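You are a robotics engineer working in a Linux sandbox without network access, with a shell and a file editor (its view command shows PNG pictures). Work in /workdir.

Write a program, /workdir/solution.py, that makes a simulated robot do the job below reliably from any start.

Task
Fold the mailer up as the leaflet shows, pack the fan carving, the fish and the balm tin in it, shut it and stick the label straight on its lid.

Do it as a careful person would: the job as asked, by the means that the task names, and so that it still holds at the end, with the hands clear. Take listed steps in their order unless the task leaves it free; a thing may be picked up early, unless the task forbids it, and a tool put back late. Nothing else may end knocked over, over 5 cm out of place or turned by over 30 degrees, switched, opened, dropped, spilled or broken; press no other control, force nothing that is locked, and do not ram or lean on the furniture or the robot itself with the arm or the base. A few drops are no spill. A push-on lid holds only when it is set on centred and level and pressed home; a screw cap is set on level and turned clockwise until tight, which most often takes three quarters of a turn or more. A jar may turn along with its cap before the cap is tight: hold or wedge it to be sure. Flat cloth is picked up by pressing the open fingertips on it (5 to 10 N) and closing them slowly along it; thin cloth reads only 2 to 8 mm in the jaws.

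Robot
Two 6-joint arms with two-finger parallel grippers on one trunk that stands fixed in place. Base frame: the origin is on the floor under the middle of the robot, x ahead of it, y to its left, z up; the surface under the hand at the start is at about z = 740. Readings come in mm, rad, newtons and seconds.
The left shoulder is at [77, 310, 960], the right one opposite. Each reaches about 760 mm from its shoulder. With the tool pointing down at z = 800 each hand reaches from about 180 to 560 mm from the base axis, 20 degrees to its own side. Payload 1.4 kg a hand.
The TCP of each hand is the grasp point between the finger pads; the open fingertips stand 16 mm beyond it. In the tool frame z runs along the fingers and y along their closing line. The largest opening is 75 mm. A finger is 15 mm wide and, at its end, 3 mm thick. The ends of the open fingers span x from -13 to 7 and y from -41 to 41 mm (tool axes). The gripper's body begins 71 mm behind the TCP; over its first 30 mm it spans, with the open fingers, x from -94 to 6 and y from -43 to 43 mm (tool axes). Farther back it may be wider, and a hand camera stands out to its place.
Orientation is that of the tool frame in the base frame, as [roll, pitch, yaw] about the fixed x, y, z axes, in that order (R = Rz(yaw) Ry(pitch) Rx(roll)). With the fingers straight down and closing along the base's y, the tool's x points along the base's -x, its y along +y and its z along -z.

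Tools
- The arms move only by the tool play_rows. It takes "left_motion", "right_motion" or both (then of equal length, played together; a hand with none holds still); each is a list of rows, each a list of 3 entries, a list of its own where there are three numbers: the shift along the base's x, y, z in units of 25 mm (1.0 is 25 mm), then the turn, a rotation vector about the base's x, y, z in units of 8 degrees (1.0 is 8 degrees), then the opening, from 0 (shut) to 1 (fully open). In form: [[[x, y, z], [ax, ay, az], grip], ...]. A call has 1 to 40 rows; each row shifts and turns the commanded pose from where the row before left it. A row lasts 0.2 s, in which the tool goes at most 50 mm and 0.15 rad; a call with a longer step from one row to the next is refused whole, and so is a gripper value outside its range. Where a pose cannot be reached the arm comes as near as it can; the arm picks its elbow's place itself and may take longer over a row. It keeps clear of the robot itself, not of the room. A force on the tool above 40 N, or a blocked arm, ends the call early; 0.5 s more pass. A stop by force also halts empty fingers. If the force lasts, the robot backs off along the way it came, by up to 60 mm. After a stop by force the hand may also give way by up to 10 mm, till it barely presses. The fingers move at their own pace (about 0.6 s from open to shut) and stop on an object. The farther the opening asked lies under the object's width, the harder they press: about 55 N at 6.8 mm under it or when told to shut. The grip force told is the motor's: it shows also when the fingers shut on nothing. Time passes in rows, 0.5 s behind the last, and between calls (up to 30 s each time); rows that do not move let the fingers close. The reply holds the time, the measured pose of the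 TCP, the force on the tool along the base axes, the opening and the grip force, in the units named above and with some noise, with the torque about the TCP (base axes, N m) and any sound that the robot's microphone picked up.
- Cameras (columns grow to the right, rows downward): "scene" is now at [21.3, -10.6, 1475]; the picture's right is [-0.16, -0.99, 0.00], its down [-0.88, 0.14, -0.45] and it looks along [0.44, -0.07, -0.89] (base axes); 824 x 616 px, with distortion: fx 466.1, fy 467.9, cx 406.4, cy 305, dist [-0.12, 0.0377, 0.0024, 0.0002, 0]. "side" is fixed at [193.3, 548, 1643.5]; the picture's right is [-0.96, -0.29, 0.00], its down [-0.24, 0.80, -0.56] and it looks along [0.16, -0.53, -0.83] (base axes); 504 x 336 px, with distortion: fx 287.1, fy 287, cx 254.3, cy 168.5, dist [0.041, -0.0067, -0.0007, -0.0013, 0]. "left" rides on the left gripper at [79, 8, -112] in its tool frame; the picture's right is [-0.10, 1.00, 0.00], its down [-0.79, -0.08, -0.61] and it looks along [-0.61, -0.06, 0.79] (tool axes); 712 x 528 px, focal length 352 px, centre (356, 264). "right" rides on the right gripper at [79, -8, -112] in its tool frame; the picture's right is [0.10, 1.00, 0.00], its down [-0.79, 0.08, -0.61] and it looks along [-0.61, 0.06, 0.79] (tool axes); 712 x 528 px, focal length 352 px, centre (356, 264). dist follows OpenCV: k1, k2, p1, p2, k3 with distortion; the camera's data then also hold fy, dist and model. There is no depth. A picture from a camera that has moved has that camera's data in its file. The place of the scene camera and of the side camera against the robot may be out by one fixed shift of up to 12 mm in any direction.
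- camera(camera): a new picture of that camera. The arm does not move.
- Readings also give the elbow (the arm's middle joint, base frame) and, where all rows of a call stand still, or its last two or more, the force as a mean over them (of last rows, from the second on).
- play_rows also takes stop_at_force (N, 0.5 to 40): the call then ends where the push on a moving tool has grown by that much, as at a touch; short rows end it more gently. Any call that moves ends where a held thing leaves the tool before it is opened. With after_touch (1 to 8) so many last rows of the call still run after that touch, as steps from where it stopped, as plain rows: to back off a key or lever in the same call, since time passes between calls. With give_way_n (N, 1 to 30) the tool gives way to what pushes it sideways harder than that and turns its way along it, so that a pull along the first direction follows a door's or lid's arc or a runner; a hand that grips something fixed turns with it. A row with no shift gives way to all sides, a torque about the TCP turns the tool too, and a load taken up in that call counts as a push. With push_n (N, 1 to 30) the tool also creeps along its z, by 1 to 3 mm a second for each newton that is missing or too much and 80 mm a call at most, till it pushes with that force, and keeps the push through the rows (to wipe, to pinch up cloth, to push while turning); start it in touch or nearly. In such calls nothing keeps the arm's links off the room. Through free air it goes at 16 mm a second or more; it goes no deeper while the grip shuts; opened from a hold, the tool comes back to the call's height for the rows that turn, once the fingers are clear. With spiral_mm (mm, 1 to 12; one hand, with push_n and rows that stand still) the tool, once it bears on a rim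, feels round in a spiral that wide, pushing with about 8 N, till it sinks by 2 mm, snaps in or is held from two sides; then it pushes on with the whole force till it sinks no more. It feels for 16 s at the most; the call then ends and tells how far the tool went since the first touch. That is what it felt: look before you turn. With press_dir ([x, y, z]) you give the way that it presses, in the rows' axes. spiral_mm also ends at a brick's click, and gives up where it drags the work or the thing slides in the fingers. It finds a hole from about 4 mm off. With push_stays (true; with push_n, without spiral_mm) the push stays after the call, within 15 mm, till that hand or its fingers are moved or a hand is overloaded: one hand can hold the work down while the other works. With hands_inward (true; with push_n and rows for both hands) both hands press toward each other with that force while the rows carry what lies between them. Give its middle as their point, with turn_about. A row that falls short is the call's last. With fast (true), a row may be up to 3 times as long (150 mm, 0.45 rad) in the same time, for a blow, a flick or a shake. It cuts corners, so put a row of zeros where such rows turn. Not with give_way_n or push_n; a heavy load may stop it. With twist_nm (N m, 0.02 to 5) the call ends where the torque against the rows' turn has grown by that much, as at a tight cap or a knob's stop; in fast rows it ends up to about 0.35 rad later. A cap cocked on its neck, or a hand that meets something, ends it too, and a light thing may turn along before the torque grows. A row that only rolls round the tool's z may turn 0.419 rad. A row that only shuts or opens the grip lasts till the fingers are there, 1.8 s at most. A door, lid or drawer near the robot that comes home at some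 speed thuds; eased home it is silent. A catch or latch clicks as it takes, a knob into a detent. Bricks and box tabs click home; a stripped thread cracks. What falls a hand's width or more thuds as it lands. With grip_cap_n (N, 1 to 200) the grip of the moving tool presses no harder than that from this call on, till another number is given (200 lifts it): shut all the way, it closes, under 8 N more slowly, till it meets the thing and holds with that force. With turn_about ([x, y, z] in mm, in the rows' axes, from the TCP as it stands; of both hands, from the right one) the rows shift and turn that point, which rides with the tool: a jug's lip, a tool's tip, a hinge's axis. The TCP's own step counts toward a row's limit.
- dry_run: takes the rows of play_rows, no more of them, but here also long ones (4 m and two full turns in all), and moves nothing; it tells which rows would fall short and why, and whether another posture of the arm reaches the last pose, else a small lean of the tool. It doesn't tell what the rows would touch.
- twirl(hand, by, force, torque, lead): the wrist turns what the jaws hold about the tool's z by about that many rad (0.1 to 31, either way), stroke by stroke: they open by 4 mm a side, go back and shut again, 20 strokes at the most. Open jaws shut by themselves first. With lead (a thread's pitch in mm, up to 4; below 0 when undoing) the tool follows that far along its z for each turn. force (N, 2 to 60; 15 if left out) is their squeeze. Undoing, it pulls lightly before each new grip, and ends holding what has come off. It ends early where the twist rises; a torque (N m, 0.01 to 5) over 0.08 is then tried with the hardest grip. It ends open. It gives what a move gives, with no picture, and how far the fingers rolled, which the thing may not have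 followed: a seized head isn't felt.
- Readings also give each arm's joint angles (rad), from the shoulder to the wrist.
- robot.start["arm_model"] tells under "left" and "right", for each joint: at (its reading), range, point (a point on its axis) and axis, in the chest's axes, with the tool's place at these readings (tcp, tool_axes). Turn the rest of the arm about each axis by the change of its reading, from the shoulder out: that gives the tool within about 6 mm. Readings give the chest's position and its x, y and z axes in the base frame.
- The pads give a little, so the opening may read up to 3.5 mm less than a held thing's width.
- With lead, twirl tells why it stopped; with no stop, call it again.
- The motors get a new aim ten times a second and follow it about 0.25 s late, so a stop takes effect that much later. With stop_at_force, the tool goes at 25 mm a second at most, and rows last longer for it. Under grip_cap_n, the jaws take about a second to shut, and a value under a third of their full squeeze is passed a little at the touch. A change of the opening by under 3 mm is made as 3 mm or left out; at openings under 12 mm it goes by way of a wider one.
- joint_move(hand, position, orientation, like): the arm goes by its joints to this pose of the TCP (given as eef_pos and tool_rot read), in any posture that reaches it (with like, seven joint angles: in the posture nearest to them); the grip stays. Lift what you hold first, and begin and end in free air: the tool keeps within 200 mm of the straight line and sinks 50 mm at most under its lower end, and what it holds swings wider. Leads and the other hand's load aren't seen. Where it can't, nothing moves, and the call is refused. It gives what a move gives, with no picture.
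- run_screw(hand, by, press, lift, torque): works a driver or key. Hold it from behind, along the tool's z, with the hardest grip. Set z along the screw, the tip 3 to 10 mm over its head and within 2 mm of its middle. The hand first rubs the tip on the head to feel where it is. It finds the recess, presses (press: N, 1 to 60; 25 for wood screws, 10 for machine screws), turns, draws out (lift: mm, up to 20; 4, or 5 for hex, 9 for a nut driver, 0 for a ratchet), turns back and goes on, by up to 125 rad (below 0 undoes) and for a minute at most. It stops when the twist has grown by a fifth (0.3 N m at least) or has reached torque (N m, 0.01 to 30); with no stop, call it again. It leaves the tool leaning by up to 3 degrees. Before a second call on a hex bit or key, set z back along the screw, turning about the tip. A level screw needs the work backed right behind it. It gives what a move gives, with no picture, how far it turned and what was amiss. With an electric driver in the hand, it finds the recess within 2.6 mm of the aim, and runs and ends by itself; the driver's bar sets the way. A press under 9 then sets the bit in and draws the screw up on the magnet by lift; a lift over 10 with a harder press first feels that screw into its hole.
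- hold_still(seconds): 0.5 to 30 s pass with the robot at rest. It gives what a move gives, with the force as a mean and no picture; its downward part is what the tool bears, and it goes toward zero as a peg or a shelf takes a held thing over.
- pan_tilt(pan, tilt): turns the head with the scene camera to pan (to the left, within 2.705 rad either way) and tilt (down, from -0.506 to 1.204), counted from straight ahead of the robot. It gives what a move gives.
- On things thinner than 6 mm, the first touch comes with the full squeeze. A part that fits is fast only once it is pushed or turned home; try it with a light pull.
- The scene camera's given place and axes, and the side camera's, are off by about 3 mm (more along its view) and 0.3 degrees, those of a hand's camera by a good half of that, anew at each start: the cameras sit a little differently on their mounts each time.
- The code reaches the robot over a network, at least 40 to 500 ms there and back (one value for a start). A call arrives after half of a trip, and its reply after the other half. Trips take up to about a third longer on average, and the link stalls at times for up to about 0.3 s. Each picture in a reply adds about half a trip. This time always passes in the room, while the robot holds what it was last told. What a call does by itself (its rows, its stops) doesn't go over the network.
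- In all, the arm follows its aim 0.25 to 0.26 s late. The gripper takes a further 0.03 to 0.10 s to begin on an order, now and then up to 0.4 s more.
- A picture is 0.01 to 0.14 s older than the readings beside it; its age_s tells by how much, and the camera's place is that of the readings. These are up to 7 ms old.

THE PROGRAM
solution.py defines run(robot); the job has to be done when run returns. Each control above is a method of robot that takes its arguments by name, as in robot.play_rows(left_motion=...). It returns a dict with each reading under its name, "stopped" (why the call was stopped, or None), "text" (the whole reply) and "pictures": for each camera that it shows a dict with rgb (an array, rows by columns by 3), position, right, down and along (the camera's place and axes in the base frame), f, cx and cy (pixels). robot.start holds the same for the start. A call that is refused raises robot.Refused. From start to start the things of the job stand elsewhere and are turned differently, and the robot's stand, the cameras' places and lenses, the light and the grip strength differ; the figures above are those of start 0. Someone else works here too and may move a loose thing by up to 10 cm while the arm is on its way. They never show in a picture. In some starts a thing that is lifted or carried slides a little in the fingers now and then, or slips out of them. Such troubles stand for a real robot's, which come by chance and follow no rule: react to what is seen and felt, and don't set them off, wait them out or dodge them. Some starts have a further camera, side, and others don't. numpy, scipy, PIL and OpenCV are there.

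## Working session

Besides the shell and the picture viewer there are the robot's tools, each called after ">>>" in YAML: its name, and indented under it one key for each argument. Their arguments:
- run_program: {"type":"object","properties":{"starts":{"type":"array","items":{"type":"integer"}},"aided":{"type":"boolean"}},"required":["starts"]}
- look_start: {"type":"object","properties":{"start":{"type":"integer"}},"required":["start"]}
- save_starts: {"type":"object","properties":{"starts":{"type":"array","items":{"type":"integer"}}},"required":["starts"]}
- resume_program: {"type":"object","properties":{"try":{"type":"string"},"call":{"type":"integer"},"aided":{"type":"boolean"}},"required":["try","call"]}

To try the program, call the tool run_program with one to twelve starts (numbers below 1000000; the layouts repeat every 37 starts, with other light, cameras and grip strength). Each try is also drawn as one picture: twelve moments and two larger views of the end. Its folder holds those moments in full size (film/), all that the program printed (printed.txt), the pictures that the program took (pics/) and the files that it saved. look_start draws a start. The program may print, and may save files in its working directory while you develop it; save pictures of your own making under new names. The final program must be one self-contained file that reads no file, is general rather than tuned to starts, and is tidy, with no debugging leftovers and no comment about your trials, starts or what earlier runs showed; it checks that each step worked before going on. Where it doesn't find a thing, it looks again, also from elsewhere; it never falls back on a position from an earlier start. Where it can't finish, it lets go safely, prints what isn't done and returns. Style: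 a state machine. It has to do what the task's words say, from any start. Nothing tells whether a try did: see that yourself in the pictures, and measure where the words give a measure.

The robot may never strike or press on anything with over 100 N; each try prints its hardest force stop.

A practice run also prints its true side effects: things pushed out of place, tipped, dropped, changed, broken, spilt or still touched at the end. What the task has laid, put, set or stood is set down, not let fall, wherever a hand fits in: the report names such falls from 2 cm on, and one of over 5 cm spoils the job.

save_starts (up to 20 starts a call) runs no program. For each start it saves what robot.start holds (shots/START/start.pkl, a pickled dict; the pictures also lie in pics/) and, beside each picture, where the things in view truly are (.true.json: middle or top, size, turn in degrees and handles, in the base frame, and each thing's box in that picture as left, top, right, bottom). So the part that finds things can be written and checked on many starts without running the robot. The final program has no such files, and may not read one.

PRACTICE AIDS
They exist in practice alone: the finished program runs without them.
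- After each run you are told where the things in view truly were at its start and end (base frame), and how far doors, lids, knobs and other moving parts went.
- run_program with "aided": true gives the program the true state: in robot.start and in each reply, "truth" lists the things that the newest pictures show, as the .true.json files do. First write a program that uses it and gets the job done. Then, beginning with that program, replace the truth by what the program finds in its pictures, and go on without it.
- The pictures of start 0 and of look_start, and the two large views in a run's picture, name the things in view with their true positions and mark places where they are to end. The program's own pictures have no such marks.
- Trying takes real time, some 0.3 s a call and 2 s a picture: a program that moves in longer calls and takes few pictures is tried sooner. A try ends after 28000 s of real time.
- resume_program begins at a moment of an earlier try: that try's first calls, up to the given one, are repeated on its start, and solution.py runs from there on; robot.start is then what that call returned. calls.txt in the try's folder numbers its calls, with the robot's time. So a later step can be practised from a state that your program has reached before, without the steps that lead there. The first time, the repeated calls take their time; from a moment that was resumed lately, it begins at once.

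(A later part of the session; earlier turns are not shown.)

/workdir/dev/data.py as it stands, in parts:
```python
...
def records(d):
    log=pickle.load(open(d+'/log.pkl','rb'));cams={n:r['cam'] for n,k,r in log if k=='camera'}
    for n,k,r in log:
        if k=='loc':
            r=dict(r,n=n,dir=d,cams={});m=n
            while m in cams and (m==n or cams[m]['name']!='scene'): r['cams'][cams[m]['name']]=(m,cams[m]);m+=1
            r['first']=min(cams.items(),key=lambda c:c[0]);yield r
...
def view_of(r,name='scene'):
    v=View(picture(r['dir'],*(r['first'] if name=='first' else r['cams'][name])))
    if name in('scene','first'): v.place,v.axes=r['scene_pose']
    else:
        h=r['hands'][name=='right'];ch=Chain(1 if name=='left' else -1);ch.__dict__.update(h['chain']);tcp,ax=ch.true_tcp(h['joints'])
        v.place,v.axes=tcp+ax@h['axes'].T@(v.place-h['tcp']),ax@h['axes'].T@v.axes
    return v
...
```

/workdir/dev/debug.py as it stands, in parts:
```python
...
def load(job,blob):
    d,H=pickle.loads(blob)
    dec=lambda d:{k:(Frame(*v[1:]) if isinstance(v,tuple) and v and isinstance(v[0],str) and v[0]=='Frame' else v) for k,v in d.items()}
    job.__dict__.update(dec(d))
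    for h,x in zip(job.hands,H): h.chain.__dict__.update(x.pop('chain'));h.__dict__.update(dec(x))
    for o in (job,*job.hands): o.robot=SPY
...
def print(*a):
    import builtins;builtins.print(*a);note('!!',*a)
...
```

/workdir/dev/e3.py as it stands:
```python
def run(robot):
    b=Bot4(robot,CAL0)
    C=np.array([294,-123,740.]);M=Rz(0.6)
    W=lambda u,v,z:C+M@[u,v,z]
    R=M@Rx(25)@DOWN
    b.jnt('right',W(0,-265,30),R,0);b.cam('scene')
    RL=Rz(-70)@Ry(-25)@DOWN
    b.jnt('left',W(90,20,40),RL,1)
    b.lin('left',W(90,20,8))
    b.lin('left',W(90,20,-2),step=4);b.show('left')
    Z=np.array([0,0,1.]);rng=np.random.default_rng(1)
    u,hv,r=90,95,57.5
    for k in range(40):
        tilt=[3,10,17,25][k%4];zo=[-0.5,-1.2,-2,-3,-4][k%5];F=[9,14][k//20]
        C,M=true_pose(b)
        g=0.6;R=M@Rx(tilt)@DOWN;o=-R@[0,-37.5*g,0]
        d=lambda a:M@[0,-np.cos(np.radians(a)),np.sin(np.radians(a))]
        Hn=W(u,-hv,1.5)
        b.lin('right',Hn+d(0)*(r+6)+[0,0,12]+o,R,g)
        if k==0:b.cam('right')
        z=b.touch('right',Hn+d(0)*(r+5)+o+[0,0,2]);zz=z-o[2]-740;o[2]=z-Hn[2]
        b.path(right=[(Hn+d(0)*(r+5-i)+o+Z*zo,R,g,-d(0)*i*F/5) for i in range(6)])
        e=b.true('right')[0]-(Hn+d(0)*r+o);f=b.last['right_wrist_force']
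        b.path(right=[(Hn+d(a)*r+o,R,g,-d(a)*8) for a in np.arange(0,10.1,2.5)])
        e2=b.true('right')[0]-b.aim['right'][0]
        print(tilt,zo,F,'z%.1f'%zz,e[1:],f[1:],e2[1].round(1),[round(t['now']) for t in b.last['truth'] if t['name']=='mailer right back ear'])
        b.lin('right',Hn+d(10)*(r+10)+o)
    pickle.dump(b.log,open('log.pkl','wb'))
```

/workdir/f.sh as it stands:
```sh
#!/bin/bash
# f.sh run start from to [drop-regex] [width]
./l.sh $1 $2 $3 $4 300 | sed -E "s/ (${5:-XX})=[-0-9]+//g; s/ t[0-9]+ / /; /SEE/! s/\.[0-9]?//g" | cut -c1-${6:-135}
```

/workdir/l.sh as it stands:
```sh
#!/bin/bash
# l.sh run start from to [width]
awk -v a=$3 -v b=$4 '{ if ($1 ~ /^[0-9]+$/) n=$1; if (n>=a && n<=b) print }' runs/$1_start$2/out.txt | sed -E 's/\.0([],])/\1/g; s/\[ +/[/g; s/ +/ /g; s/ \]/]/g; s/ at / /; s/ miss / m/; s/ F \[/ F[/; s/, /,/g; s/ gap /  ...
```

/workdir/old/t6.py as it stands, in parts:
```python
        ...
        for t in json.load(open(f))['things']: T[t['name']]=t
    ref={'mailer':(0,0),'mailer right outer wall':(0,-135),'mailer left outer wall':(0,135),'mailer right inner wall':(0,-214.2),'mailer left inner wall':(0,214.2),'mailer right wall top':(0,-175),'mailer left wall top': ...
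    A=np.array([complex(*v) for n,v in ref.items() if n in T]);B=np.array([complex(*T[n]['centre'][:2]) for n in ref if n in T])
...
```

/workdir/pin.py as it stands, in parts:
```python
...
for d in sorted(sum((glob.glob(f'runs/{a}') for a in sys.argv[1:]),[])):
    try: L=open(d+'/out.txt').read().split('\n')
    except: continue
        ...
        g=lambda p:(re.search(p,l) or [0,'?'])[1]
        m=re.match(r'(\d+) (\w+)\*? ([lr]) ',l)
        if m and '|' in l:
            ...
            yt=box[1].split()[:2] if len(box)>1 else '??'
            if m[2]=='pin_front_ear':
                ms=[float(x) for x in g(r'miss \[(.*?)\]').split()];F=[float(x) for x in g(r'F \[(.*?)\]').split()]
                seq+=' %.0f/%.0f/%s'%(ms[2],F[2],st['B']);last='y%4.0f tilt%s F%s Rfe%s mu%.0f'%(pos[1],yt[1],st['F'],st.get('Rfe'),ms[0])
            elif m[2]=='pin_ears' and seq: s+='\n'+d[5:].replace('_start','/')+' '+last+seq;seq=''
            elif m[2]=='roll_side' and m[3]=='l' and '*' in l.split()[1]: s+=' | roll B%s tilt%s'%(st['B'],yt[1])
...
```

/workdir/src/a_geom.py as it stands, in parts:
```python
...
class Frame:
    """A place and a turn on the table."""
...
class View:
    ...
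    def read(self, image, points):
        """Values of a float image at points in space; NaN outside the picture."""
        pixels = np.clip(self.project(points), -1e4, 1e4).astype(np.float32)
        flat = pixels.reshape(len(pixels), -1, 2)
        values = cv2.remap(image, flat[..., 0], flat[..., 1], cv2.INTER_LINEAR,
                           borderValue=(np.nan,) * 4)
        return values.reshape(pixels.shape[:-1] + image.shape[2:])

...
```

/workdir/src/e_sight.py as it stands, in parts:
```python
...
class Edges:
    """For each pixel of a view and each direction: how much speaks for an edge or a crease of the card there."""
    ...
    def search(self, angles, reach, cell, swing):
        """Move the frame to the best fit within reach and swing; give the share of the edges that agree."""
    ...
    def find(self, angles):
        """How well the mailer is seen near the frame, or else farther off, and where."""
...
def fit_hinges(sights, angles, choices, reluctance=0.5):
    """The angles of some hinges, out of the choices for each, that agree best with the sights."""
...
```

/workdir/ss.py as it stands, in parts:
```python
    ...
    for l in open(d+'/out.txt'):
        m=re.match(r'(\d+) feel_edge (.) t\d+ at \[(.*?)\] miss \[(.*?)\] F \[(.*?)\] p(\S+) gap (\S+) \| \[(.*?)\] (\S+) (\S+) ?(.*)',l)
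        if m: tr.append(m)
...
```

```bash
cd /workdir && cat mk.py; cat dev/full.py; ls dev; cat dev/v5.py | head -30
```

```text
#!/usr/bin/env python3
# mk.py experiment [run:start:call ...]
import sys,glob,json
s=''.join(open(f).read() for f in sorted(glob.glob('/workdir/src/*.py')))+open('/workdir/dev/debug.py').read()
s+='RESUMES=[\n'
for a in sys.argv[2:]:
    r,st,c=map(int,a.split(':'));f=f'/workdir/runs/{r:03d}_start{st}/state_{c}.pkl'
    tj=json.load(open(glob.glob(f'/workdir/shots/{st%37}/pics/*scene.true.json')[0]));tj=tj if isinstance(tj,list) else tj['things']
    s+=f"({st},{c},{open(f,'rb').read()!r},{ {t['name']:t for t in tj if not t['name'].startswith('mailer')}!r}),\n"
s+=']\n'
for e in sys.argv[1].split('+'): s+=open(f'/workdir/dev/{e}.py').read()
compile(s,'s','exec');open('/workdir/solution.py','w').write(s)
MAX_SETBACKS=3
bot1.py
bot2.py
cam.py
data.py
debug.py
e1.py
e2.py
e3.py
fake.py
flat.py
full.py
kin.py
lib0.py
off.py
p1.py
reach.py
replay.py
tipforce.py
v1.py
v2.py
v3.py
v4.py
v5.py
v6.py
v7.py
v8.py
v9.py
x1.py
x2.py
x3.py
x4.py
x5.py
x6.py
x7.py
x8.py
exec(open('/workdir/dev/data.py').read())
def handview(d,n,side='left'):
    log=pickle.load(open(d+'/log.pkl','rb'));c=[r['cam'] for m,k,r in log if m==n and k=='camera'][0];rep=[r for m,k,r in log if m<n and k=='play_rows'][-1]
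    rec=[r for m,k,r in log if k=='loc' and m<n][-1];h=Hand(None,side,rep);h.chain.__dict__.update(rec['hands'][side=='right']['chain'])
    v=View(picture(d,n,c));v.mount=h.axes.T@(v.place-h.tcp),h.axes.T@v.axes;v.joints=h.joints;h.place_view(v);return v
if __name__=='__main__':
    ims=[]
    for st,n,name,f in((8,499,'fan carving',(508,317,2)),(21,572,'fan carving',(506,322,0)),(26,507,'fan carving',(632,218,0)),(8,529,'fish',(426,316,0)),(31,571,'fish',(516,218,0)),(8,571,'balm tin',(346,313,0))):
        v=handview(f'runs/082_start{st}',n);s,g=match_thing(v,name,Frame(*f),BOARD,30,20);t,h,o=LOOKS[name]
        P=np.concatenate([np.linspace(a,b,4) for a,b in zip(o,o[1:]+o[:1])]);P=g.world(np.c_[P,P[:,0]*0+BOARD+h])
        ims.append(crop(v,g.moved(-40,0,0),110,300,'%.0f %.0f'%(g.x-f[0],g.y-f[1]),[(P,(255,255,0))]))
    sheet(ims,6)
```

```bash
cd /workdir && cat dev/debug.py; cat src/a_geom.py; cat src/c_flat.py | sed -n 95,152p
```

```text
# ======== development harness
import pickle, os, time, traceback, glob
np.set_printoptions(precision=1, suppress=True, linewidth=220)
_out=open('out.txt','w')
import builtins
def note(*a): builtins.print(*[round(x,1) if isinstance(x,(float,np.floating)) else x for x in a],file=_out,flush=True)
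SHORT={'front wall':'F','back wall':'B','lid':'L','outer wall':'o','wall top':'t','inner wall':'i','front ear':'fe','back ear':'be','lid wing':'w','tuck flap':'T'}
def short(n):
    n=n[7:]
    for s in('left ','right '):
        if n.startswith(s): return s[0].upper()+SHORT.get(n[len(s):],n[len(s):])
    return SHORT.get(n,n)
class Spy:
    def __init__(s,r,n=0): s._r=r; s.n=n; s.start=r.start; s.Refused=r.Refused; s.T={}; s.now={}; s.clock=0; s.see(r.start); s.log=[]
    def see(s,rep):
        s.now={**({} if 'left_eef_pos' in rep else s.now),**{t['name']:t for t in rep.get('truth') or []}}; s.T.update(s.now); s.clock=rep.get('clock',s.clock)
    def __getattr__(s,k):
        f=getattr(s._r,k)
        def g(**kw):
            s.n+=1; rep=f(**kw); s.text=rep['text']
            if k!='dry_run': s.see(rep)
            if rep.get('stopped'): note('  STOP',s.n,rep['stopped'])
            snd={x:rep[x] for x in rep if 'sound' in x or 'heard' in x}
            if snd: note('  SOUND',s.n,snd)
            elif any(w in rep['text'] for w in ('click','thud','crack')): note('  TEXT',s.n,[l for l in rep['text'].split('\n') if any(w in l for w in ('click','thud','crack'))])
            if k=='camera':
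                c=kw['camera'];p=rep['pictures'][c];cv2.imwrite(f'c{s.n:03d}_{c}.png',p['rgb'][:,:,::-1]);rep=dict(rep,cam=dict({x:v for x,v in p.items() if x!='rgb'},name=c))
            if k!='dry_run': s.log.append((s.n,k,{x:v for x,v in rep.items() if x!='pictures'}))
            return rep
        return g
HIDE=[]
def angles(T): return ' '.join(f"{short(n)}={t['now']:.0f}" for n,t in sorted(T.items()) if 'now' in t and abs(t['now'])>0.5 and short(n) not in HIDE)
def hide_sides(): HIDE.extend(a+b for a in 'LR' for b in ('o','t','i','fe','be'))
def show(hand,tag=''):
    m=SPY.T.get('mailer',{})
    note(SPY.n,tag,hand.name[0],'t%.0f'%SPY.clock,'at',hand.where(),'miss',hand.miss(),'F',hand.force,'p%.0f'%np.degrees(np.arctan2(*(hand.chain.true_tcp(hand.joints)[1][[0,2],2]*[1,-1]))),'gap',hand.gap,*(['sq',hand.squeeze] if tag=='press_side' else []),'|',m.get('centre'),m.get('yaw'),m.get('tilt'),angles(SPY.now))
def snap(c='scene'):
    SPY.camera(camera=c); note(SPY.n,'pic',c,angles(SPY.now))
PIV={'mailer':(0,0),'mailer right outer wall':(0,-98.3),'mailer left outer wall':(0,98.3),'mailer back wall':(61.5,0),'mailer front wall':(-61.5,0)}
def raw_true():
    T=SPY.now if any(n in SPY.now for n in PIV) else {'mailer':SPY.T['mailer']}
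    A=np.array([complex(*v) for n,v in PIV.items() if n in T]);B=np.array([complex(*T[n].get('pivot',T[n]['centre'])[:2]) for n in PIV if n in T])
    r=((B-B.mean())*np.conj(A-A.mean())).sum()+sum(3000*(np.exp(1j*np.radians(T[n]['yaw']+90)) if n=='mailer' else complex(*T[n]['axis'][:2])/(-1j*complex(*v)/abs(complex(*v)))) for n,v in PIV.items() if n in T);r/=abs(r);c=B.mean()-r*A.mean()
    return Frame(c.real,c.imag,np.degrees(np.angle(r)))
def true_box(job):
    t=raw_true();a,b=[Frame(*f) for f in job.dbg]
    return Frame(*b.world(a.local(t.origin))[:2],t.yaw-a.yaw+b.yaw)
def save(job,tag):
    for o in (job,*job.hands): o.robot=None
    d=dict(job.__dict__);H=[{k:v for k,v in dict(h.__dict__,chain=h.chain.__dict__).items() if k!='other'} for h in job.hands]
    for k in('left','right','hands'):d.pop(k)
    enc=lambda d:{k:(('Frame',v.x,v.y,v.yaw) if isinstance(v,Frame) else v) for k,v in d.items()}
    pickle.dump((enc(d),[enc(h) for h in H]),open(f'state_{SPY.n}.pkl','wb'));note('== saved',SPY.n,tag,'t%.0f'%SPY.clock)
    for o in (job,*job.hands): o.robot=SPY
def load(job,blob):
    d,H=pickle.loads(blob)
    dec=lambda d:{k:(Frame(*v[1:]) if isinstance(v,tuple) and v and isinstance(v[0],str) and v[0]=='Frame' else v) for k,v in d.items()}
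    job.__dict__.update(dec(d))
    for h,x in zip(job.hands,H): h.chain.__dict__.update(x.pop('chain'));h.__dict__.update(dec(x))
    for o in (job,*job.hands): o.robot=SPY
from scipy.spatial import cKDTree
def _hexa(a,b,n):
    (x0,x1,y0,y1,z0),(X0,X1,Y0,Y1,z1)=a,b
    g=np.stack(np.meshgrid(*[np.linspace(0,1,k) for k in n],indexing='ij'),-1).reshape(-1,3);g=g[((g==0)|(g==1)).any(1)];i,j,k=g.T
    return np.c_[(x0+(x1-x0)*i)*(1-k)+(X0+(X1-X0)*i)*k,(y0+(y1-y0)*j)*(1-k)+(Y0+(Y1-Y0)*j)*k,z0+(z1-z0)*k]
_FING=_hexa((-9.5,5.5,0,3,16),(-90,5.5,0,22,-58),(12,2,16));_FING=np.r_[_FING,_hexa((-90,5.5,0,22,-58),(-90,5.5,0,22,-71),(10,3,2))]
_BODY=np.r_[_hexa((-94,6,-43,43,-71),(-94,6,-43,43,-88),(10,9,2)),[(-44+33*cos(a),33*sin(a),z) for a in range(0,360,30) for z in range(-90,-170,-15)]]
_BALL=unit(np.random.default_rng(0).normal(size=(60,3)))
def cloud(h,joints,gap):
    tcp,ax=h.chain.true_tcp(joints);f=_FING+[0,gap/2,0]
    cam=np.r_[_BALL[:30]*16+[79,8*h.side,-112],np.linspace([0,0,-112],[79,8*h.side,-112],8)]
    P,S=h.chain.links(joints+h.chain.offsets)[:2];P=P+h.chain.shift
    parts=dict(finger=np.r_[f,f*[1,-1,1]]@ax.T+tcp,body=_BODY@ax.T+tcp,cam=cam@ax.T+tcp,block=np.r_[_BALL*36+P[4]+S[4]*58,_BALL*30+P[4]*.6+P[3]*.4+S[4]*40],wrist=np.r_[_BALL*40+P[4],_BALL*42+P[3],_BALL*35+P[3]*.75+P[2]*.25])
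    return np.concatenate(list(parts.values())),np.repeat(list(parts),[len(v) for v in parts.values()])
WORLD={}
def box_dist(P,fr,lo,hi):
    q=fr.local(P);d=np.maximum(lo-q,q-hi);return np.where(d.max(1)>0,np.linalg.norm(np.maximum(d,0),axis=1),d.max(1))
LONG={'front wall':'front','back wall':'back','outer wall':'outer','wall top':'top','inner wall':'inner','lid wing':'wing','tuck flap':'tuck','lid flap':'tuck'}
def true_angles(T=None):
    A={}
    for n,t in (T or SPY.T).items():
        if 'now' in t:
            n=n[7:]
            for a,b in LONG.items(): n=n.replace(a,b)
            A[n]=t['now']
    return A
def _fill(o):
    o=np.array(o,np.float32);g=np.stack(np.meshgrid(*[np.linspace(a,b,int((b-a)/5)+2) for a,b in zip(o.min(0),o.max(0))]),-1).reshape(-1,2)
    g=np.r_[g[[cv2.pointPolygonTest(o,tuple(map(float,p)),True)>-0.1 for p in g]],o];return np.c_[g,g[:,0]*0]
_PAN={n:_fill(p[3]) for n,p in PANELS.items() if n!='floor'}
def card_cloud():
    ps=fold(true_box(JOB),true_angles());return np.concatenate([p@ps[n][0].T+ps[n][1] for n,p in _PAN.items()]),np.repeat(list(_PAN),[len(p) for p in _PAN.values()])
_play=Hand.play
def play(h,steps,other=(),**o):
    Q,qn=cloud(h.other,h.other.joints,h.other.gap);tree=cKDTree(Q);best={}
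    if WORLD and 'mailer' in SPY.now: C,cn=card_cloud();ct=cKDTree(C)
    else: ct=None
    for k,(j,g,_) in enumerate(steps):
        P,pn=cloud(h,j,g);d,i=tree.query(P,distance_upper_bound=40);m=d.argmin()
        c={'hand':(d[m],k,pn[m],qn[min(i[m],len(qn)-1)])}
        for n,b in WORLD.items(): d=box_dist(P,*b);c[n]=(d.min(),k,pn[d.argmin()])
        d=np.where(pn!='finger',P[:,2]-TABLE,99);c['table']=(d.min(),k,pn[d.argmin()])
        if ct: far=np.linalg.norm(P-P[np.r_[0,len(_FING)]].mean(0),axis=1)>np.hypot(62,g/2);d,i=ct.query(P[far],distance_upper_bound=20);m=d.argmin();c['card']=(d[m]+7,k,pn[far][m],cn[min(i[m],len(cn)-1)])
        for n,v in c.items(): best[n]=min(best.get(n,v),v)
    for n,v in best.items():
        if v[0]<(7.9 if n=="card" else 12) and not(other and n=='hand'): note('  NEAR',SPY.n+2,h.name,n,'%.0f'%v[0],'step %d/%d'%(v[1],len(steps)),*v[2:])
    _play(h,steps,other,**o)
Hand.play=play
def set_world(job):
    a,b=[Frame(*f) for f in job.dbg];T=job.__dict__.setdefault('things',THINGS)
    fr=lambda n:Frame(*b.world(a.local(T[n]['centre']))[:2],T[n]['yaw']+90)
    if 'label' in T: WORLD['feeder']=fr('label'),np.array([-20,-59,0]),np.array([100,59,75]);WORLD['label']=fr('label'),np.array([-45,-30,72]),np.array([45,30,76])
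    if 'fish' in T: WORLD['tray']=fr('fish'),np.array([-125,-65,0]),np.array([125,65,9])
import sys
def caller():
    f=sys._getframe(2)
    while f.f_code.co_name in('go','park','w','pinch'): f=f.f_back
    return f.f_code.co_name
def logged(name):
    f=getattr(Hand,name)
    def w(h,*a,**k):
        try: f(h,*a,**k)
        finally:
            if h.stance and caller() not in QUIET: show(h,caller()+('*' if name!='sweep' else ''))
    setattr(Hand,name,w)
QUIET=('survey','find_blank')
for _n in('sweep','fly','carry'): logged(_n)
_can=Hand.can_play
def can(h,plans,lean=0):
    ok=_can(h,plans,lean)
    if not ok: note('  SHORT',SPY.n,h.name,'lean',lean,SPY.text[:230].replace('\n',' '))
    return ok
Hand.can_play=can
_refine=Edges.refine
def refine(e,a):
    r=_refine(e,a);SHARES.append(round(r*100));return r
Edges.refine=refine;SHARES=[]
def record(job,n,tag,old):
    b=true_box(job)
    SPY.log.append((n,'loc',dict(tag=tag,box=(b.x,b.y,b.yaw),old=(old.x,old.y,old.yaw),folds=dict(job.folds),now=true_angles(SPY.now),all=true_angles(),truth=dict(SPY.T),fresh=list(SPY.now),dbg=job.dbg,scene_pose=job.scene_pose,
        hands=[dict(joints=h.joints,gap=h.gap,tcp=h.tcp,axes=h.axes,chain=pickle.loads(pickle.dumps(h.chain.__dict__))) for h in job.hands])))
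_locate=Bench.locate
def locate(job,*h):
    old=job.box;SHARES.clear();n=SPY.n+1
    try: return _locate(job,*h)
    finally:
        b=job.box;t=true_box(job) if SPY.T else b
        note(n,'LOC %.0f %.0f %.0f'%(b.x,b.y,b.yaw),'moved',old.local(b.origin)[:2],'err',np.r_[t.local(b.origin)[:2],b.yaw-t.yaw],SHARES,'BADLOC'*(not b.near(t,4,1.5)))
        if SPY.T: record(job,n,job.state,old)
Bench.locate=locate
_fit=Bench.fit
def fit(job,sights,groups,**k):
    _fit(job,sights,groups,**k);A=true_angles();N=true_angles(SPY.now)
    note(SPY.n,'FIT',*['%s=%.0f/%.0f%s%s;'%(n,job.folds[n],A.get(n,-1),'?'*(n not in N),' BADFIT'*bool(n in N and abs(N[n]-job.folds[n])>6)) for g in groups for n in g])
Bench.fit=fit
_match=match_thing
def match_thing(view,name,near,ground,*a):
    s,f=_match(view,name,near,ground,*a);t=true_thing(JOB,name) if name in SPY.T else f
    if sys._getframe(1).f_code.co_name=='see_thing': note(SPY.n,'SEE',name,'%.2f'%s,'at %.0f %.0f %.0f'%(f.x,f.y,f.yaw),'err',np.r_[t.local(f.origin)[:2],(f.yaw-t.yaw+180)%360-180],'?'*(name not in SPY.now),*['h',ground]*(name=='label'))
    return s,f
def print(*a):
    import builtins;builtins.print(*a);note('!!',*a)
def true_thing(job,n):
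    a,b=[Frame(*f) for f in job.dbg];t=SPY.T[n];return Frame(*b.world(a.local(t['centre']))[:2],t['yaw']+90)
def thing(n):
    if n in SPY.T: t=SPY.T[n];b=true_box(JOB);f=true_thing(JOB,n);note('   THING',n,b.local(f.origin)[:2],'yaw',f.yaw-b.yaw,'tilt',t['tilt'],t['foot_top_z'],'?'*(n not in SPY.now))
STOP_AT=None;experiment=None
def run(robot):
    global SPY,JOB,START,THINGS
    START,RESUME_N,RESUME,THINGS=None,0,None,{}
    if RESUMES:
        st=robot.start if 'left_eef_pos' in robot.start else robot.hold_still(seconds=0.5)
        START,RESUME_N,RESUME,THINGS=min(RESUMES,key=lambda r:abs(pickle.loads(r[2])[0].get('clock',0)-st['clock']))
        RESUME_N+=st is not robot.start
    SPY=Spy(robot,RESUME_N)
    if RESUMES: SPY.start=st;SPY.see(st)
    JOB=job=Job(SPY);job.state='find_blank'
    if RESUME: load(job,RESUME);SPY.T={**job.T,**SPY.T};set_world(job)
    else: job.things=dict(SPY.T)
    try:
        if experiment: experiment(job,*job.hands)
        while job.state and job.state!=STOP_AT:
            if job.setbacks>MAX_SETBACKS: note('!! too many');break
            nxt=job.advance(getattr(job,job.state))
            if job.state=='find_blank' and SPY.T: job.dbg=[(f.x,f.y,f.yaw) for f in (raw_true(),job.box)];set_world(job)
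            for n in {'check_packing':GOODS,'press_label':['label']}.get(job.state,()): thing(n)
            job.state=nxt and nxt.__name__;job.clock=SPY.clock;job.T=SPY.T;save(job,'-> %s'%job.state)
    except Exception: note('!! '+'\n'.join(l[:150] for l in traceback.format_exc().split('\n') if '^^' not in l)[-700:]);snap()
    pickle.dump(SPY.log,open('log.pkl','wb'))
MAX_SETBACKS=2
"""Fold a roll-end mailer, pack three goods in it, shut it and label it.

Lengths are in mm, angles in degrees, forces in newtons. Heights count from the table top.
The mailer's frame has its origin in the middle of its floor, u toward the lid, v to the left.
"""
import re
from contextlib import suppress
from copy import copy
from itertools import product

import cv2
import numpy as np
from scipy.optimize import least_squares
from scipy.spatial import cKDTree
from scipy.spatial.transform import Rotation
from scipy.special import erf

TABLE = 740.0
CARD = 2.8


class Failed(Exception):
    """A step did not have its effect."""


# ---------------------------------------------------------------- geometry

def turn(vector):
    """Rotation matrix of a rotation vector in degrees."""
    return cv2.Rodrigues(np.radians(np.asarray(vector, float)))[0]


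def turn_of(matrix):
    """Rotation vector in degrees of a rotation matrix."""
    return np.degrees(Rotation.from_matrix(matrix).as_rotvec())


def sin(angle):
    return np.sin(np.radians(angle))


def cos(angle):
    return np.cos(np.radians(angle))


def unit(vectors):
    return vectors / (np.linalg.norm(vectors, axis=-1, keepdims=True) + 1e-12)


def shade_of(rgb):
    return np.log(rgb[..., :2].astype(np.float32).mean(-1) + 8)


class Frame:
    """A place and a turn on the table."""

    def __init__(self, x=0.0, y=0.0, yaw=0.0):
        self.x, self.y, self.yaw = x, y, yaw
        self.origin = np.array([x, y, TABLE])
        self.axes = turn([0, 0, yaw])

    def world(self, points):
        return np.asarray(points, float) @ self.axes.T + self.origin

    def local(self, points):
        return (np.asarray(points, float) - self.origin) @ self.axes

    def moved(self, du, dv, dyaw):
        frame = Frame(*self.world([du, dv, 0])[:2], self.yaw + dyaw)
        frame.origin, frame.axes = self.world([du, dv, 0]), self.axes @ turn([0, 0, dyaw])
        return frame

    def toward(self, other, share):
        return Frame(*[a + (b - a) * share for a, b in zip((self.x, self.y, self.yaw), (other.x, other.y, other.yaw))])

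    def sloped(self, height, angle):
        """This frame raised off the table, with u running downhill."""
        frame = copy(self)
        frame.origin, frame.axes = self.world([0, 0, height]), self.axes @ turn([0, angle, 0])
        return frame

    def near(self, other, distance, angle):
        return np.linalg.norm(self.origin - other.origin) < distance and abs(self.yaw - other.yaw) < angle


class View:
    """A picture with its camera."""

    def __init__(self, picture):
        self.rgb = picture['rgb']
        self.place = np.array(picture['position'], float)
        left, _, right = np.linalg.svd(np.c_[picture['right'], picture['down'], picture['along']])
        self.axes = left @ right
        self.lens = np.array([[picture['f'], 0, picture['cx']],
                              [0, picture.get('fy', picture['f']), picture['cy']], [0, 0, 1.0]])
        self.dist = np.array(picture.get('dist', np.zeros(5)), float)
        self.shade = shade_of(self.rgb)

    def project(self, points):
        seen = (np.asarray(points, float) - self.place) @ self.axes
        depth = np.maximum(seen[..., 2], 1e-3)
        x, y = seen[..., 0] / depth, seen[..., 1] / depth
        k1, k2, p1, p2, k3 = self.dist
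        r = np.minimum(x * x + y * y, 4)
        radial = 1 + r * (k1 + r * (k2 + r * k3))
        bent = np.stack([x * radial + 2 * p1 * x * y + p2 * (r + 2 * x * x),
                         y * radial + p1 * (r + 2 * y * y) + 2 * p2 * x * y], -1)
        return bent * self.lens[[0, 1], [0, 1]] + self.lens[:2, 2]

    def read(self, image, points):
        """Values of a float image at points in space; NaN outside the picture."""
        pixels = np.clip(self.project(points), -1e4, 1e4).astype(np.float32)
        flat = pixels.reshape(len(pixels), -1, 2)
        values = cv2.remap(image, flat[..., 0], flat[..., 1], cv2.INTER_LINEAR,
                           borderValue=(np.nan,) * 4)
        return values.reshape(pixels.shape[:-1] + image.shape[2:])

    def plan(self, image, frame, half, cell, height):
        """The image laid on a level square round a frame: rows run along u, columns along v."""
        steps = np.arange(-half, half + cell / 2, cell)
        grid = np.stack(np.meshgrid(steps, steps, [height], indexing='ij'), -1)[:, :, 0]
        return self.read(image, frame.world(grid))


    def errors(change, matches):
        shift, spin = np.split(change * looseness, 2)
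        view.place = frame.origin + shift + turn([0, 0, spin[2]]) @ (place - frame.origin)
        view.axes = turn(spin) @ axes
        return np.r_[mark_errors(view, matches), change * 0.5]

    for reach in reaches:
        matches = match_marks(view, frame, reach)
        for loss, scale in ('soft_l1', 0.5), ('cauchy', reach / 6):
            change = least_squares(errors, change, loss=loss, f_scale=scale, args=(matches,)).x
        agree = np.abs(errors(change, matches)[:-6]) < 1
    return [part[agree] for part in matches]


def carry_view(view, seen, true):
    """Move a view's camera along the table so that what it saw at one frame lies at another."""
    view.place, view.axes = true.world(seen.local(view.place)), true.axes @ seen.axes.T @ view.axes


def see_fingertips(view):
    """How far, in tool axes, the shut fingertips lie beside the place that the camera's data give them."""
    place, axes = view.mount
    corner = (FINGERTIP + [FINGERTIP_HALF_WIDTH, 0, 0] - place) @ axes
    expected = (view.lens @ corner / corner[2])[:2]
    column, row = np.rint(expected).astype(int) - 20
    patch = view.rgb[row:row + 45, column:column + 41, :2].mean(2)
    dark = patch < (np.median(patch[:10]) + np.median(patch[-3:, 17:24])) / 2
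    top = len(dark) - np.argmax(dark[::-1].sum(1) < 6)
    seen = column + np.nonzero(dark[top:top + 4])[1].mean(), row + top
    return axes[:, :2] @ (seen - expected) * corner[2] / view.lens[0, 0]


def hide_shut_fingers(view, side):
    outline = np.array([(354, 203), (375, 245), (455, 345), (460, 385), (522, 385), (522, 528),
                        (150, 528), (150, 398), (240, 398), (255, 325), (335, 245)])
    outline = (outline - (356, 264)) * (-side, 1) * view.lens[0, 0] / 352 + view.lens[:2, 2]
    mask = cv2.fillPoly(np.zeros(view.shade.shape, np.uint8), [outline.astype(np.int32)], 1)
    view.shade[cv2.dilate(mask, np.ones((17, 17))) > 0] = np.nan


def fit_arm(hand, sightings):
    """Set the arm's joint offsets and base shift so that its camera's sightings agree."""
    chain = hand.chain

    def errors(values):
        chain.offsets, chain.shift = values[:6], values[6:]
        misses = [values / [3, 3, 3, 5, 5, 6, 15, 15, 10]]
        for view, place, axes in sightings:
            hand.place_view(view)
            ahead = [0, 0, 170]
            misses += [view.place + view.axes @ ahead - place - axes @ ahead,
                       3 * turn_of(view.axes @ axes.T)]
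        return np.concatenate(misses)

    result = least_squares(errors, np.r_[chain.offsets, chain.shift], loss='soft_l1')
    return np.linalg.norm(errors(result.x)[9:].reshape(-1, 6), axis=1)
```

```bash
cd /workdir && cat > dev/w1.py <<'E'
exec(open('/workdir/dev/data.py').read())
for d in sorted(glob.glob('runs/08[23456]_*')):
    R=[r for r in records(d) if r['tag']=='pin_ears'][:1]
    if not R: continue
    r=R[0];F=dict(r['folds']);E=Edges(view_of(r),Frame(*r['old']));s,E.frame=E.find(F)
    fit=fit_hinges([E],F,{'right front ear':np.arange(80,104,0.5)},0)['right front ear']
    log=pickle.load(open(d+'/log.pkl','rb'));L=open(d+'/out.txt').read().split('\n')
    P=[];
    for l in L:
        m=re.match(r'(\d+) (\w+)',l)
        if m and int(m[1])>r['n']:
            if m[2]=='pin_front_ear': P.append((int(m[1]),np.array(re.search(r'miss \[(.*?)\]',l)[1].split(),float),float(re.search(r'gap (\S+)',l)[1]),np.array(re.search(r'F \[(.*?)\]',l)[1].split(),float)))
            elif P: break
    def ang(n,name):
        v=None
        for m,k,x in log:
            if m<=n and k!='loc':
                for t in x.get('truth') or []:
                    if t['name']=='mailer '+name: v=t['now']
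        return v
    n=P[0][0]
    print(d[5:].replace('_start','/').ljust(7),'see %.1f true %.1f>%.1f be %.1f>%.1f'%(fit,ang(r['n'],'right front ear'),ang(n,'right front ear'),ang(n-2,'right back ear'),ang(n,'right back ear')),'Bmax %.0f'%max(ang(p[0],'back wall') for p in P),P[0][1],*['%.1f,%.1f'%((p[1]-P[0][1])[[0,2]].sum(),(p[1]-P[0][1])[1]) for p in P[1:4]])
E
python3 dev/w1.py
```

```text
082/0   see 90.0 true 91.2>91.2 be 90.3>90.4 Bmax 92 [ 2.3 -0.1  3.8] -3.5,-0.3 -3.2,-0.2 -1.9,-0.4
082/12  see 90.0 true 90.5>90.5 be 91.5>92.4 Bmax 89 [ 5.   2.2 -0.6] -1.1,-0.8 2.8,-1.3 5.5,-1.9
082/17  see 93.0 true 93.3>93.3 be 91.0>91.4 Bmax 91 [ 0.8  2.  -0.5] -0.2,-1.2 3.1,-1.1 1.9,-1.1
082/19  see 95.0 true 92.3>92.3 be 90.4>92.0 Bmax 92 [0.2 1.3 0.9] -2.5,0.7 -2.3,0.6 -2.1,-0.1
082/20  see 91.0 true 91.7>91.7 be 90.3>89.9 Bmax 92 [ 4.8 -0.3  3.6] -3.1,-0.1 -5.6,-0.3 -4.8,-0.2
082/21  see 91.0 true 91.9>91.9 be 90.5>91.2 Bmax 92 [1.4 0.1 0.5] -2.9,0.0 -4.3,0.2 -3.7,-0.5
082/26  see 93.0 true 94.1>94.1 be 91.6>93.0 Bmax 92 [7.2 2.3 3.8] -3.1,0.4 -3.8,0.0 -3.1,-0.3
082/3   see 92.0 true 92.0>92.0 be 90.8>91.6 Bmax 92 [ 1.5 -0.2  3.4] -3.0,0.1 -4.8,0.3 -4.7,-0.1
082/31  see 88.5 true 88.6>88.6 be 90.1>90.4 Bmax 92 [1.1 0.3 1.6] -1.8,-0.4 -0.4,-0.5 -1.4,-0.3
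082/8   see 92.0 true 92.1>92.0 be 90.1>90.8 Bmax 92 [ 1.2  0.2 -0.3] -3.2,0.6 -3.2,0.9 -2.5,0.3
083/0   see 88.5 true 88.5>88.5 be 89.4>89.9 Bmax 92 [ 3.  -1.5  3.4] -2.6,0.7 -2.5,0.3 -1.9,0.1
083/12  see 90.5 true 90.0>90.0 be 90.8>92.3 Bmax 90 [1.2 3.4 1.7] -2.0,-1.0 1.3,-1.0 2.9,-1.1
083/17  see 91.0 true 91.9>91.9 be 90.9>91.5 Bmax 92 [-1.8 -0.2 -2.3] -2.8,0.5 -3.2,0.3 -2.5,0.4
083/19  see 95.0 true 92.9>92.9 be 89.9>91.4 Bmax 92 [1.3 1.6 3.5] -3.6,0.3 -3.6,0.2 -2.9,0.0
083/20  see 90.5 true 91.0>91.0 be 90.5>90.6 Bmax 92 [ 5.1 -1.3  3.9] -3.7,0.3 -4.6,0.2 -3.9,-0.1
083/21  see 88.5 true 89.7>89.7 be 90.4>90.9 Bmax 92 [1.6 0.5 2.7] -2.4,0.4 -4.0,-0.1 -3.9,-1.4
083/22  see 93.0 true 91.1>91.1 be 90.7>91.7 Bmax 92 [ 2.9 -0.8  0.9] -2.9,0.0 -4.3,-0.7 -4.1,-1.5
083/23  see 87.5 true 90.7>90.7 be 89.4>90.4 Bmax 91 [ 1.  -0.4  0. ] -3.6,-1.0 -5.4,-0.4 -7.0,-0.3
083/26  see 92.5 true 93.1>93.1 be 91.6>92.4 Bmax 92 [2.2 1.5 0.4] -2.2,-0.6 -0.6,-0.6 0.5,-0.4
083/3   see 89.0 true 89.8>89.8 be 89.9>90.5 Bmax 92 [1.2 1.8 1.7] -2.5,0.7 -4.5,0.4 -4.4,0.2
083/31  see 89.0 true 89.6>89.6 be 89.6>89.8 Bmax 92 [0.3 0.5 1.6] -2.3,0.8 -2.8,0.4 -1.8,0.3
083/8   see 94.5 true 92.7>92.7 be 90.3>90.9 Bmax 92 [ 0.9 -0.9  1.2] -2.8,0.8 -3.8,0.4 -3.2,0.6
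084/1   see 88.0 true 90.1>90.1 be 90.4>91.2 Bmax 92 [-1. -0. -1.] -2.5,0.9 -2.6,0.2 -1.8,0.0
084/17  see 92.0 true 92.6>92.6 be 90.4>90.8 Bmax 92 [ 0.8 -0.2 -0.5] -2.9,0.1 -4.6,0.4 -3.6,0.4
084/18  see 90.5 true 91.8>91.8 be 90.9>91.9 Bmax 92 [ 2.9 -0.4  0.7] -2.3,0.1 -3.2,-1.2 -3.1,-1.4
084/19  see 94.5 true 92.9>92.9 be 90.7>92.3 Bmax 92 [ 1.5 -0.7  1.3] -3.2,0.6 -3.4,0.3 -2.8,0.3
084/22  see 94.0 true 91.5>91.5 be 90.8>91.7 Bmax 92 [ 0.9  0.4 -0.5] -2.5,0.0 -3.1,-0.7 -2.9,-1.1
084/27  see 93.5 true 90.2>90.2 be 90.6>90.7 Bmax 92 [ 0.2 -0.4 -0.8] -3.6,0.3 -4.3,0.4 -3.6,0.6
084/29  see 90.0 true 90.0>90.0 be 90.0>90.4 Bmax 92 [ 4.9 -0.2  4.5] -3.5,0.5 -5.3,-0.2 -5.7,0.0
084/36  see 92.0 true 93.3>93.2 be 91.7>92.7 Bmax 92 [ 3.4 -0.5  4.2] -2.9,0.6 -2.1,0.2 -1.6,0.3
084/40  see 89.5 true 90.9>90.9 be 90.7>90.9 Bmax 92 [-2.   0.7  1. ] -2.3,-0.4 -3.9,-0.2 -3.5,-0.6
084/5   see 85.5 true 89.9>89.9 be 90.1>90.5 Bmax 92 [ 1.5 -0.7  1.4] -3.3,0.3 -4.7,-0.1 -3.9,-0.5
084/58  see 87.0 true 90.7>90.7 be 89.8>90.6 Bmax 92 [ 1.1 -1.   0.7] -2.8,0.9 -3.5,0.3 -2.7,0.3
084/63  see 90.0 true 90.6>90.6 be 90.9>91.4 Bmax 92 [ 2.1 -0.1  2.9] -2.9,1.1 -4.5,0.4 -4.1,-0.1
085/0   see 90.0 true 90.4>90.4 be 89.9>90.2 Bmax 92 [1.  1.  1.3] -3.0,0.9 -3.9,0.1 -2.4,0.4
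085/10  see 95.0 true 93.0>93.0 be 90.2>90.5 Bmax 88 [-0.3 -0.8 -0.6] 0.5,-0.6 3.7,-1.5
085/11  see 91.0 true 91.0>91.0 be 90.1>90.7 Bmax 92 [ 0.3 -0.2 -0.5] -3.6,0.3 -3.4,-0.4 -3.4,-0.9
085/13  see 90.5 true 91.1>91.1 be 90.7>91.4 Bmax 92 [2.1 1.5 2.2] -3.3,0.3 -3.6,0.0 -2.9,0.1
085/14  see 90.0 true 90.3>90.3 be 89.9>90.5 Bmax 92 [ 0.7 -4.2 -1.7] -4.0,0.5 -4.4,0.4 -4.1,0.4
085/2   see 85.5 true 87.8>87.8 be 89.8>90.3 Bmax 90 [ 2.2 -2.6  1. ] -2.3,0.0 0.5,-1.4 2.2,-1.6
085/22  see 95.0 true 92.2>92.2 be 90.5>91.8 Bmax 92 [ 2.4 -0.3  1.5] -2.6,-0.3 -2.1,-0.5 -2.0,-0.9
085/4   see 92.5 true 91.2>91.2 be 89.9>90.4 Bmax 92 [-0.2  0.4  0.6] -3.5,0.3 -5.0,0.3 -4.2,0.3
085/5   see 90.0 true 90.9>90.9 be 90.3>91.3 Bmax 92 [ 1.5 -0.5  0.9] -3.0,0.7 -3.0,0.3 -2.1,0.1
085/6   see 93.5 true 93.4>93.4 be 91.1>92.3 Bmax 92 [ 1.1 -0.1  2. ] -2.5,1.1 -2.3,-0.8 -1.5,-0.8
085/7   see 87.0 true 90.6>90.6 be 90.3>91.3 Bmax 92 [2.6 0.1 1.7] -3.2,0.6 -4.3,0.0 -3.5,0.1
085/9   see 90.0 true 90.8>90.8 be 91.0>91.7 Bmax 92 [0.6 1.1 1.2] -2.6,1.1 -3.4,0.6 -2.9,0.3
086/10  see 94.5 true 92.5>92.5 be 90.3>90.9 Bmax 92 [ 0.5 -0.1  1.8] -2.6,1.3 -2.4,0.8 -2.2,0.4
086/11  see 85.5 true 88.6>88.6 be 90.0>91.5 Bmax 88 [1.9 0.3 1.1] 1.1,-2.2 4.6,-3.5
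086/14  see 84.5 true 90.2>90.2 be 89.7>90.1 Bmax 92 [ 0.  -0.7 -1.1] -2.6,0.3 -4.9,0.1 -4.7,-0.6
086/45  see 87.5 true 91.5>91.5 be 90.1>91.6 Bmax 92 [ 3.2 -0.5  1.1] -3.9,0.2 -4.4,-0.7 -3.5,-0.7
086/49  see 94.0 true 94.4>94.4 be 91.2>92.4 Bmax 92 [ 4.7 -1.9  5.2] -3.8,0.4 -2.4,-0.6 -2.4,-0.7
086/52  see 90.0 true 90.5>90.5 be 89.5>89.9 Bmax 92 [1.2 0.9 1.4] -3.1,0.5 -4.1,-0.6 -3.5,-1.2
086/53  see 96.5 true 95.0>94.9 be 91.0>92.3 Bmax 88 [3.1 0.5 1.9] -1.0,-1.5 3.1,-3.1 5.3,-3.2
086/57  see 89.5 true 91.0>91.0 be 90.3>90.6 Bmax 92 [2.1 1.1 1.6] -2.2,-0.4 -4.0,-1.8 -3.2,-1.9
086/60  see 91.5 true 91.5>91.5 be 90.2>91.1 Bmax 92 [ 2.6 -1.   1. ] -3.7,0.2 -3.9,-0.2 -3.1,-0.8
086/61  see 89.5 true 89.7>89.7 be 89.7>90.8 Bmax 92 [-0.  -0.2  0.5] -3.5,0.1 -4.3,0.0 -3.5,0.0
086/67  see 95.5 true 93.9>93.9 be 90.5>91.3 Bmax 89 [1.6 1.  0.9] 1.0,-3.5 4.2,-4.2
086/70  see 93.0 true 93.9>93.9 be 91.0>91.6 Bmax 90 [ 6.4 -0.7  3.5] -0.7,-1.1 2.3,-2.5 4.2,-2.5
```

```bash
cd /workdir && ./f.sh 086 67 519 600 'Ro|Rt|Ri|Rbe|Rfe' 140 | grep -v NEAR | tail -50
```

```text
519 LOC 383 3 -1 moved [0 0] err [1 0 -0] [44] 
521 grip_back_ear* l [59 95 118] m[-0 -2 1] F[-5 3 -0] p10 g39 | [381,0,742] -92 0 B=34 F=53 Lbe=97 Lfe=100 Li=74 Lo=51 Lt=19
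523 grip_back_ear l [65 97 48] m[-4 2 1] F[-5 3 1] p9 g39 | [381,0,747] -92 6 B=34 F=52 Lbe=100 Lfe=102 Li=112 Lo=33 Lt=35
525 grip_back_ear l [67 96 48] m[-2 1 1] F[1 1 3] p9 g2 | [381,6,749] -92 7 B=34 F=52 Lbe=91 Lfe=100 Li=110 Lo=26 Lt=32
527 turn_back_wall l [67 95 50] m[-2 0 -1] F[1 -0 -3] p10 g2 | [381,5,749] -92 7 B=34 F=52 Lbe=91 Lfe=100 Li=110 Lo=25 Lt=32
529 raise_back* l [68 95 49] m[-1 0 -1] F[6 -2 -1] p10 g2 | [372,-5,749] -91 7 B=34 F=52 Lbe=91 Lfe=100 Li=110 Lo=25 Lt=32
531 turn_back_wall l [67 95 49] m[-1 0 0] F[6 -2 0] p12 g2 | [373,-6,747] -91 5 B=34 F=52 Lbe=90 Lfe=100 Li=108 Lo=25 Lt=31
532 LOC 374 -7 1 moved [-0 -1] err [-0 -3 0] [29,31] 
534 grip_back_ear* r [58 95 116] m[0 -3 -0] F[1 -0 1] p3 g40 | [373,-6,746] -91 5 B=34 Lbe=90 Lfe=100 Li=108 Lo=25 Lt=31
536 grip_back_ear r [68 93 47] m[-1 -1 -1] F[-6 -3 0] p2 g40 | [373,-6,746] -91 5 B=34 Lbe=90 Li=108 Lo=25 Lt=31
538 grip_back_ear r [68 93 46] m[-1 -1 -1] F[-2 -2 2] p2 g2 | [373,-6,746] -91 5 B=34 Lbe=90 Li=107 Lo=25 Lt=31
540 leave_back_ear l [67 94 49] m[-1 -0 0] F[1 0 -1] p12 g35 | [373,-6,746] -91 4 B=33 Lbe=90 Li=82 Lo=24 Lt=20
542 leave_back_ear l [-3 167 149] m[-3 -2 -0] F[3 -1 0] p10 g35 | [373,-6,745] -91 4 B=33 Lfe=100 Li=73 Lt=19
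544 raise_back* r [66 96 46] m[-2 1 -1] F[-6 -4 2] p2 g2 | [374,-1,745] -90 4 B=33 Lfe=100 Li=73 Lt=19
546 raise_back r [75 92 47] m[5 -2 -0] F[6 1 6] p4 g2 | [386,4,743] -91 2 B=33 Lfe=100 Li=73 Lt=19
== saved 546 -> raise_front t586
547 LOC 391 4 0 moved [12 0] err [3 -2 0] [37] BADLOC
549 raise_front* l [-105 59 100] m[-3 -0 -0] F[1 -1 -1] p0 g30 | [386,4,743] -91 2 B=33 F=52 Lfe=100 Li=73
550 LOC 390 5 -0 moved [-1 0] err [2 -2 -0] [36] 
551 FIT front=51/52;
553 raise_front r [70 92 45] m[4 -2 -2] F[4 0 10] p8 g2 | [386,4,742] -91 0 B=35 F=52 Lfe=100 Li=73
554 LOC 387 6 -0 moved [-2 1] err [0 -0 -0] [39] 
556 raise_front_wall l [-64 60 53] m[-3 0 -0] F[-5 3 1] p-0 g19 | [387,5,746] -92 4 B=39 F=83 Lfe=97 Li=73 Lo=29
558 raise_front_wall l [-63 60 39] m[-1 0 -0] F[1 -2 -1] p1 g16 | [388,6,746] -92 4 B=40 F=82 Lfe=97 Li=73 Lo=29
560 raise_front_wall l [-60 59 39] m[-1 -0 -0] F[2 -0 0] p1 g2 | [389,6,746] -92 4 B=40 F=84 Lfe=97 Li=73 Lo=29
== saved 560 -> pin_ears t604
561 LOC 393 5 -1 moved [5 -0] err [3 -2 0] [35] BADLOC
563 pin_ears r [64 94 46] m[-2 -0 -1] F[-6 -2 2] p6 g2 | [390,6,746] -92 4 B=38 F=84 Lfe=97 Li=73 Lo=29
565 turn_back_wall r [44 93 41] m[-1 -1 -0] F[-0 -1 4] p31 g2 | [391,6,746] -91 4 B=62 F=84 Lfe=97 Li=73 Lo=29
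567 pin_front_ear r [31 88 32] m[0 -6 -0] F[-1 -2 18] p48 g2 | [396,12,746] -92 2 B=76 F=85 Lbe=90 Lfe=97 Li=73 Lo=29
569 pin_front_ear r [32 87 33] m[1 -7 0] F[1 -2 15] p52 g2 | [396,15,746] -92 3 B=75 F=86 Lbe=90 Lfe=97 Li=73 Lo=29
571 pin_front_ear r [34 85 34] m[3 -9 2] F[2 -2 15] p56 g2 | [394,16,746] -91 3 B=73 F=87 Lbe=90 Lfe=97 Li=73 Lo=29
573 pin_front_ear r [35 85 36] m[3 -9 4] F[3 -0 14] p58 g2 | [394,16,746] -91 3 B=72 F=88 Lbe=90 Lfe=97 Li=73 Lo=29
575 pin_ears l [-58 61 39] m[0 1 -0] F[-1 1 0] p2 g24 | [394,16,746] -91 2 B=72 F=88 Lbe=90 Lfe=97 Li=73 Lo=29
576 LOC 395 19 -1 moved [1 13] err [0 0 -0] [21,13] 
577 FIT front=87/88;
579 pin_ears l [-58 60 40] m[0 0 0] F[0 -0 0] p2 g40 | [394,16,745] -91 2 B=72 F=88 Lbe=90 Lfe=97 Li=73 Lo=29
581 pin_ears l [-60 149 128] m[-1 -0 -1] F[2 -0 -1] p1 g0 | [394,16,745] -91 2 B=72 Lfe=97 Li=73 Lt=18
582 LOC 394 12 -2 moved [-0 -6] err [-0 -6 -1] [23,23] BADLOC
582 FIT front=88/88?;
== saved 582 -> lock_left_side t625
584 roll_side* l [-4 162 154] m[-0 -0 -0] F[-1 -0 2] p24 g55 | [394,16,744] -91 1 B=72 F=88 Li=73 Lt=18
586 roll_side l [4 51 88] m[-0 0 -0] F[3 -0 -1] p41 g63 | [397,6,741] -93 0 B=72 Lbe=98 Lfe=106 Li=106 Lo=30 Lt=33
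588 roll_side l [4 66 33] m[-0 -2 1] F[-0 0 3] p42 g33 | [397,6,741] -93 0 F=88 Lbe=99 Lfe=100 Li=126 Lo=28 Lt=39
590 lock_side l [20 87 26] m[-0 -2 1] F[-4 1 2] p42 g21 | [397,6,741] -93 0 B=72 Lbe=99 Lfe=100 Li=129 Lo=29 Lt=40
592 squeeze_side l [21 92 26] m[-0 -2 1] F[1 -2 0] p42 g2 | [397,6,741] -93 0 B=72 Lbe=91 Lfe=91 Li=127 Lo=22 Lt=39
594 squeeze_side l [21 92 26] m[-0 -2 1] F[0 -2 0] p42 g2 | [397,6,741] -93 0 B=72 Lbe=91 Lfe=91 Li=127 Lo=21 Lt=39
596 squeeze_side l [21 92 26] m[-0 -2 1] F[1 -2 0] p42 g2 | [397,6,741] -93 0 B=72 Lbe=91 Lfe=91 Li=127 Lo=21 Lt=39
598 lock_side l [22 80 27] m[1 -13 2] F[-3 -1 4] p43 g59 | [398,11,741] -94 0 B=71 F=88 Lbe=90 Lfe=91 Li=129
600 lock_side l [-51 188 124] m[-1 -2 -0] F[4 -1 -0] p18 g59 | [397,11,741] -94 0 B=72 F=88 Li=74 Lt=18
```

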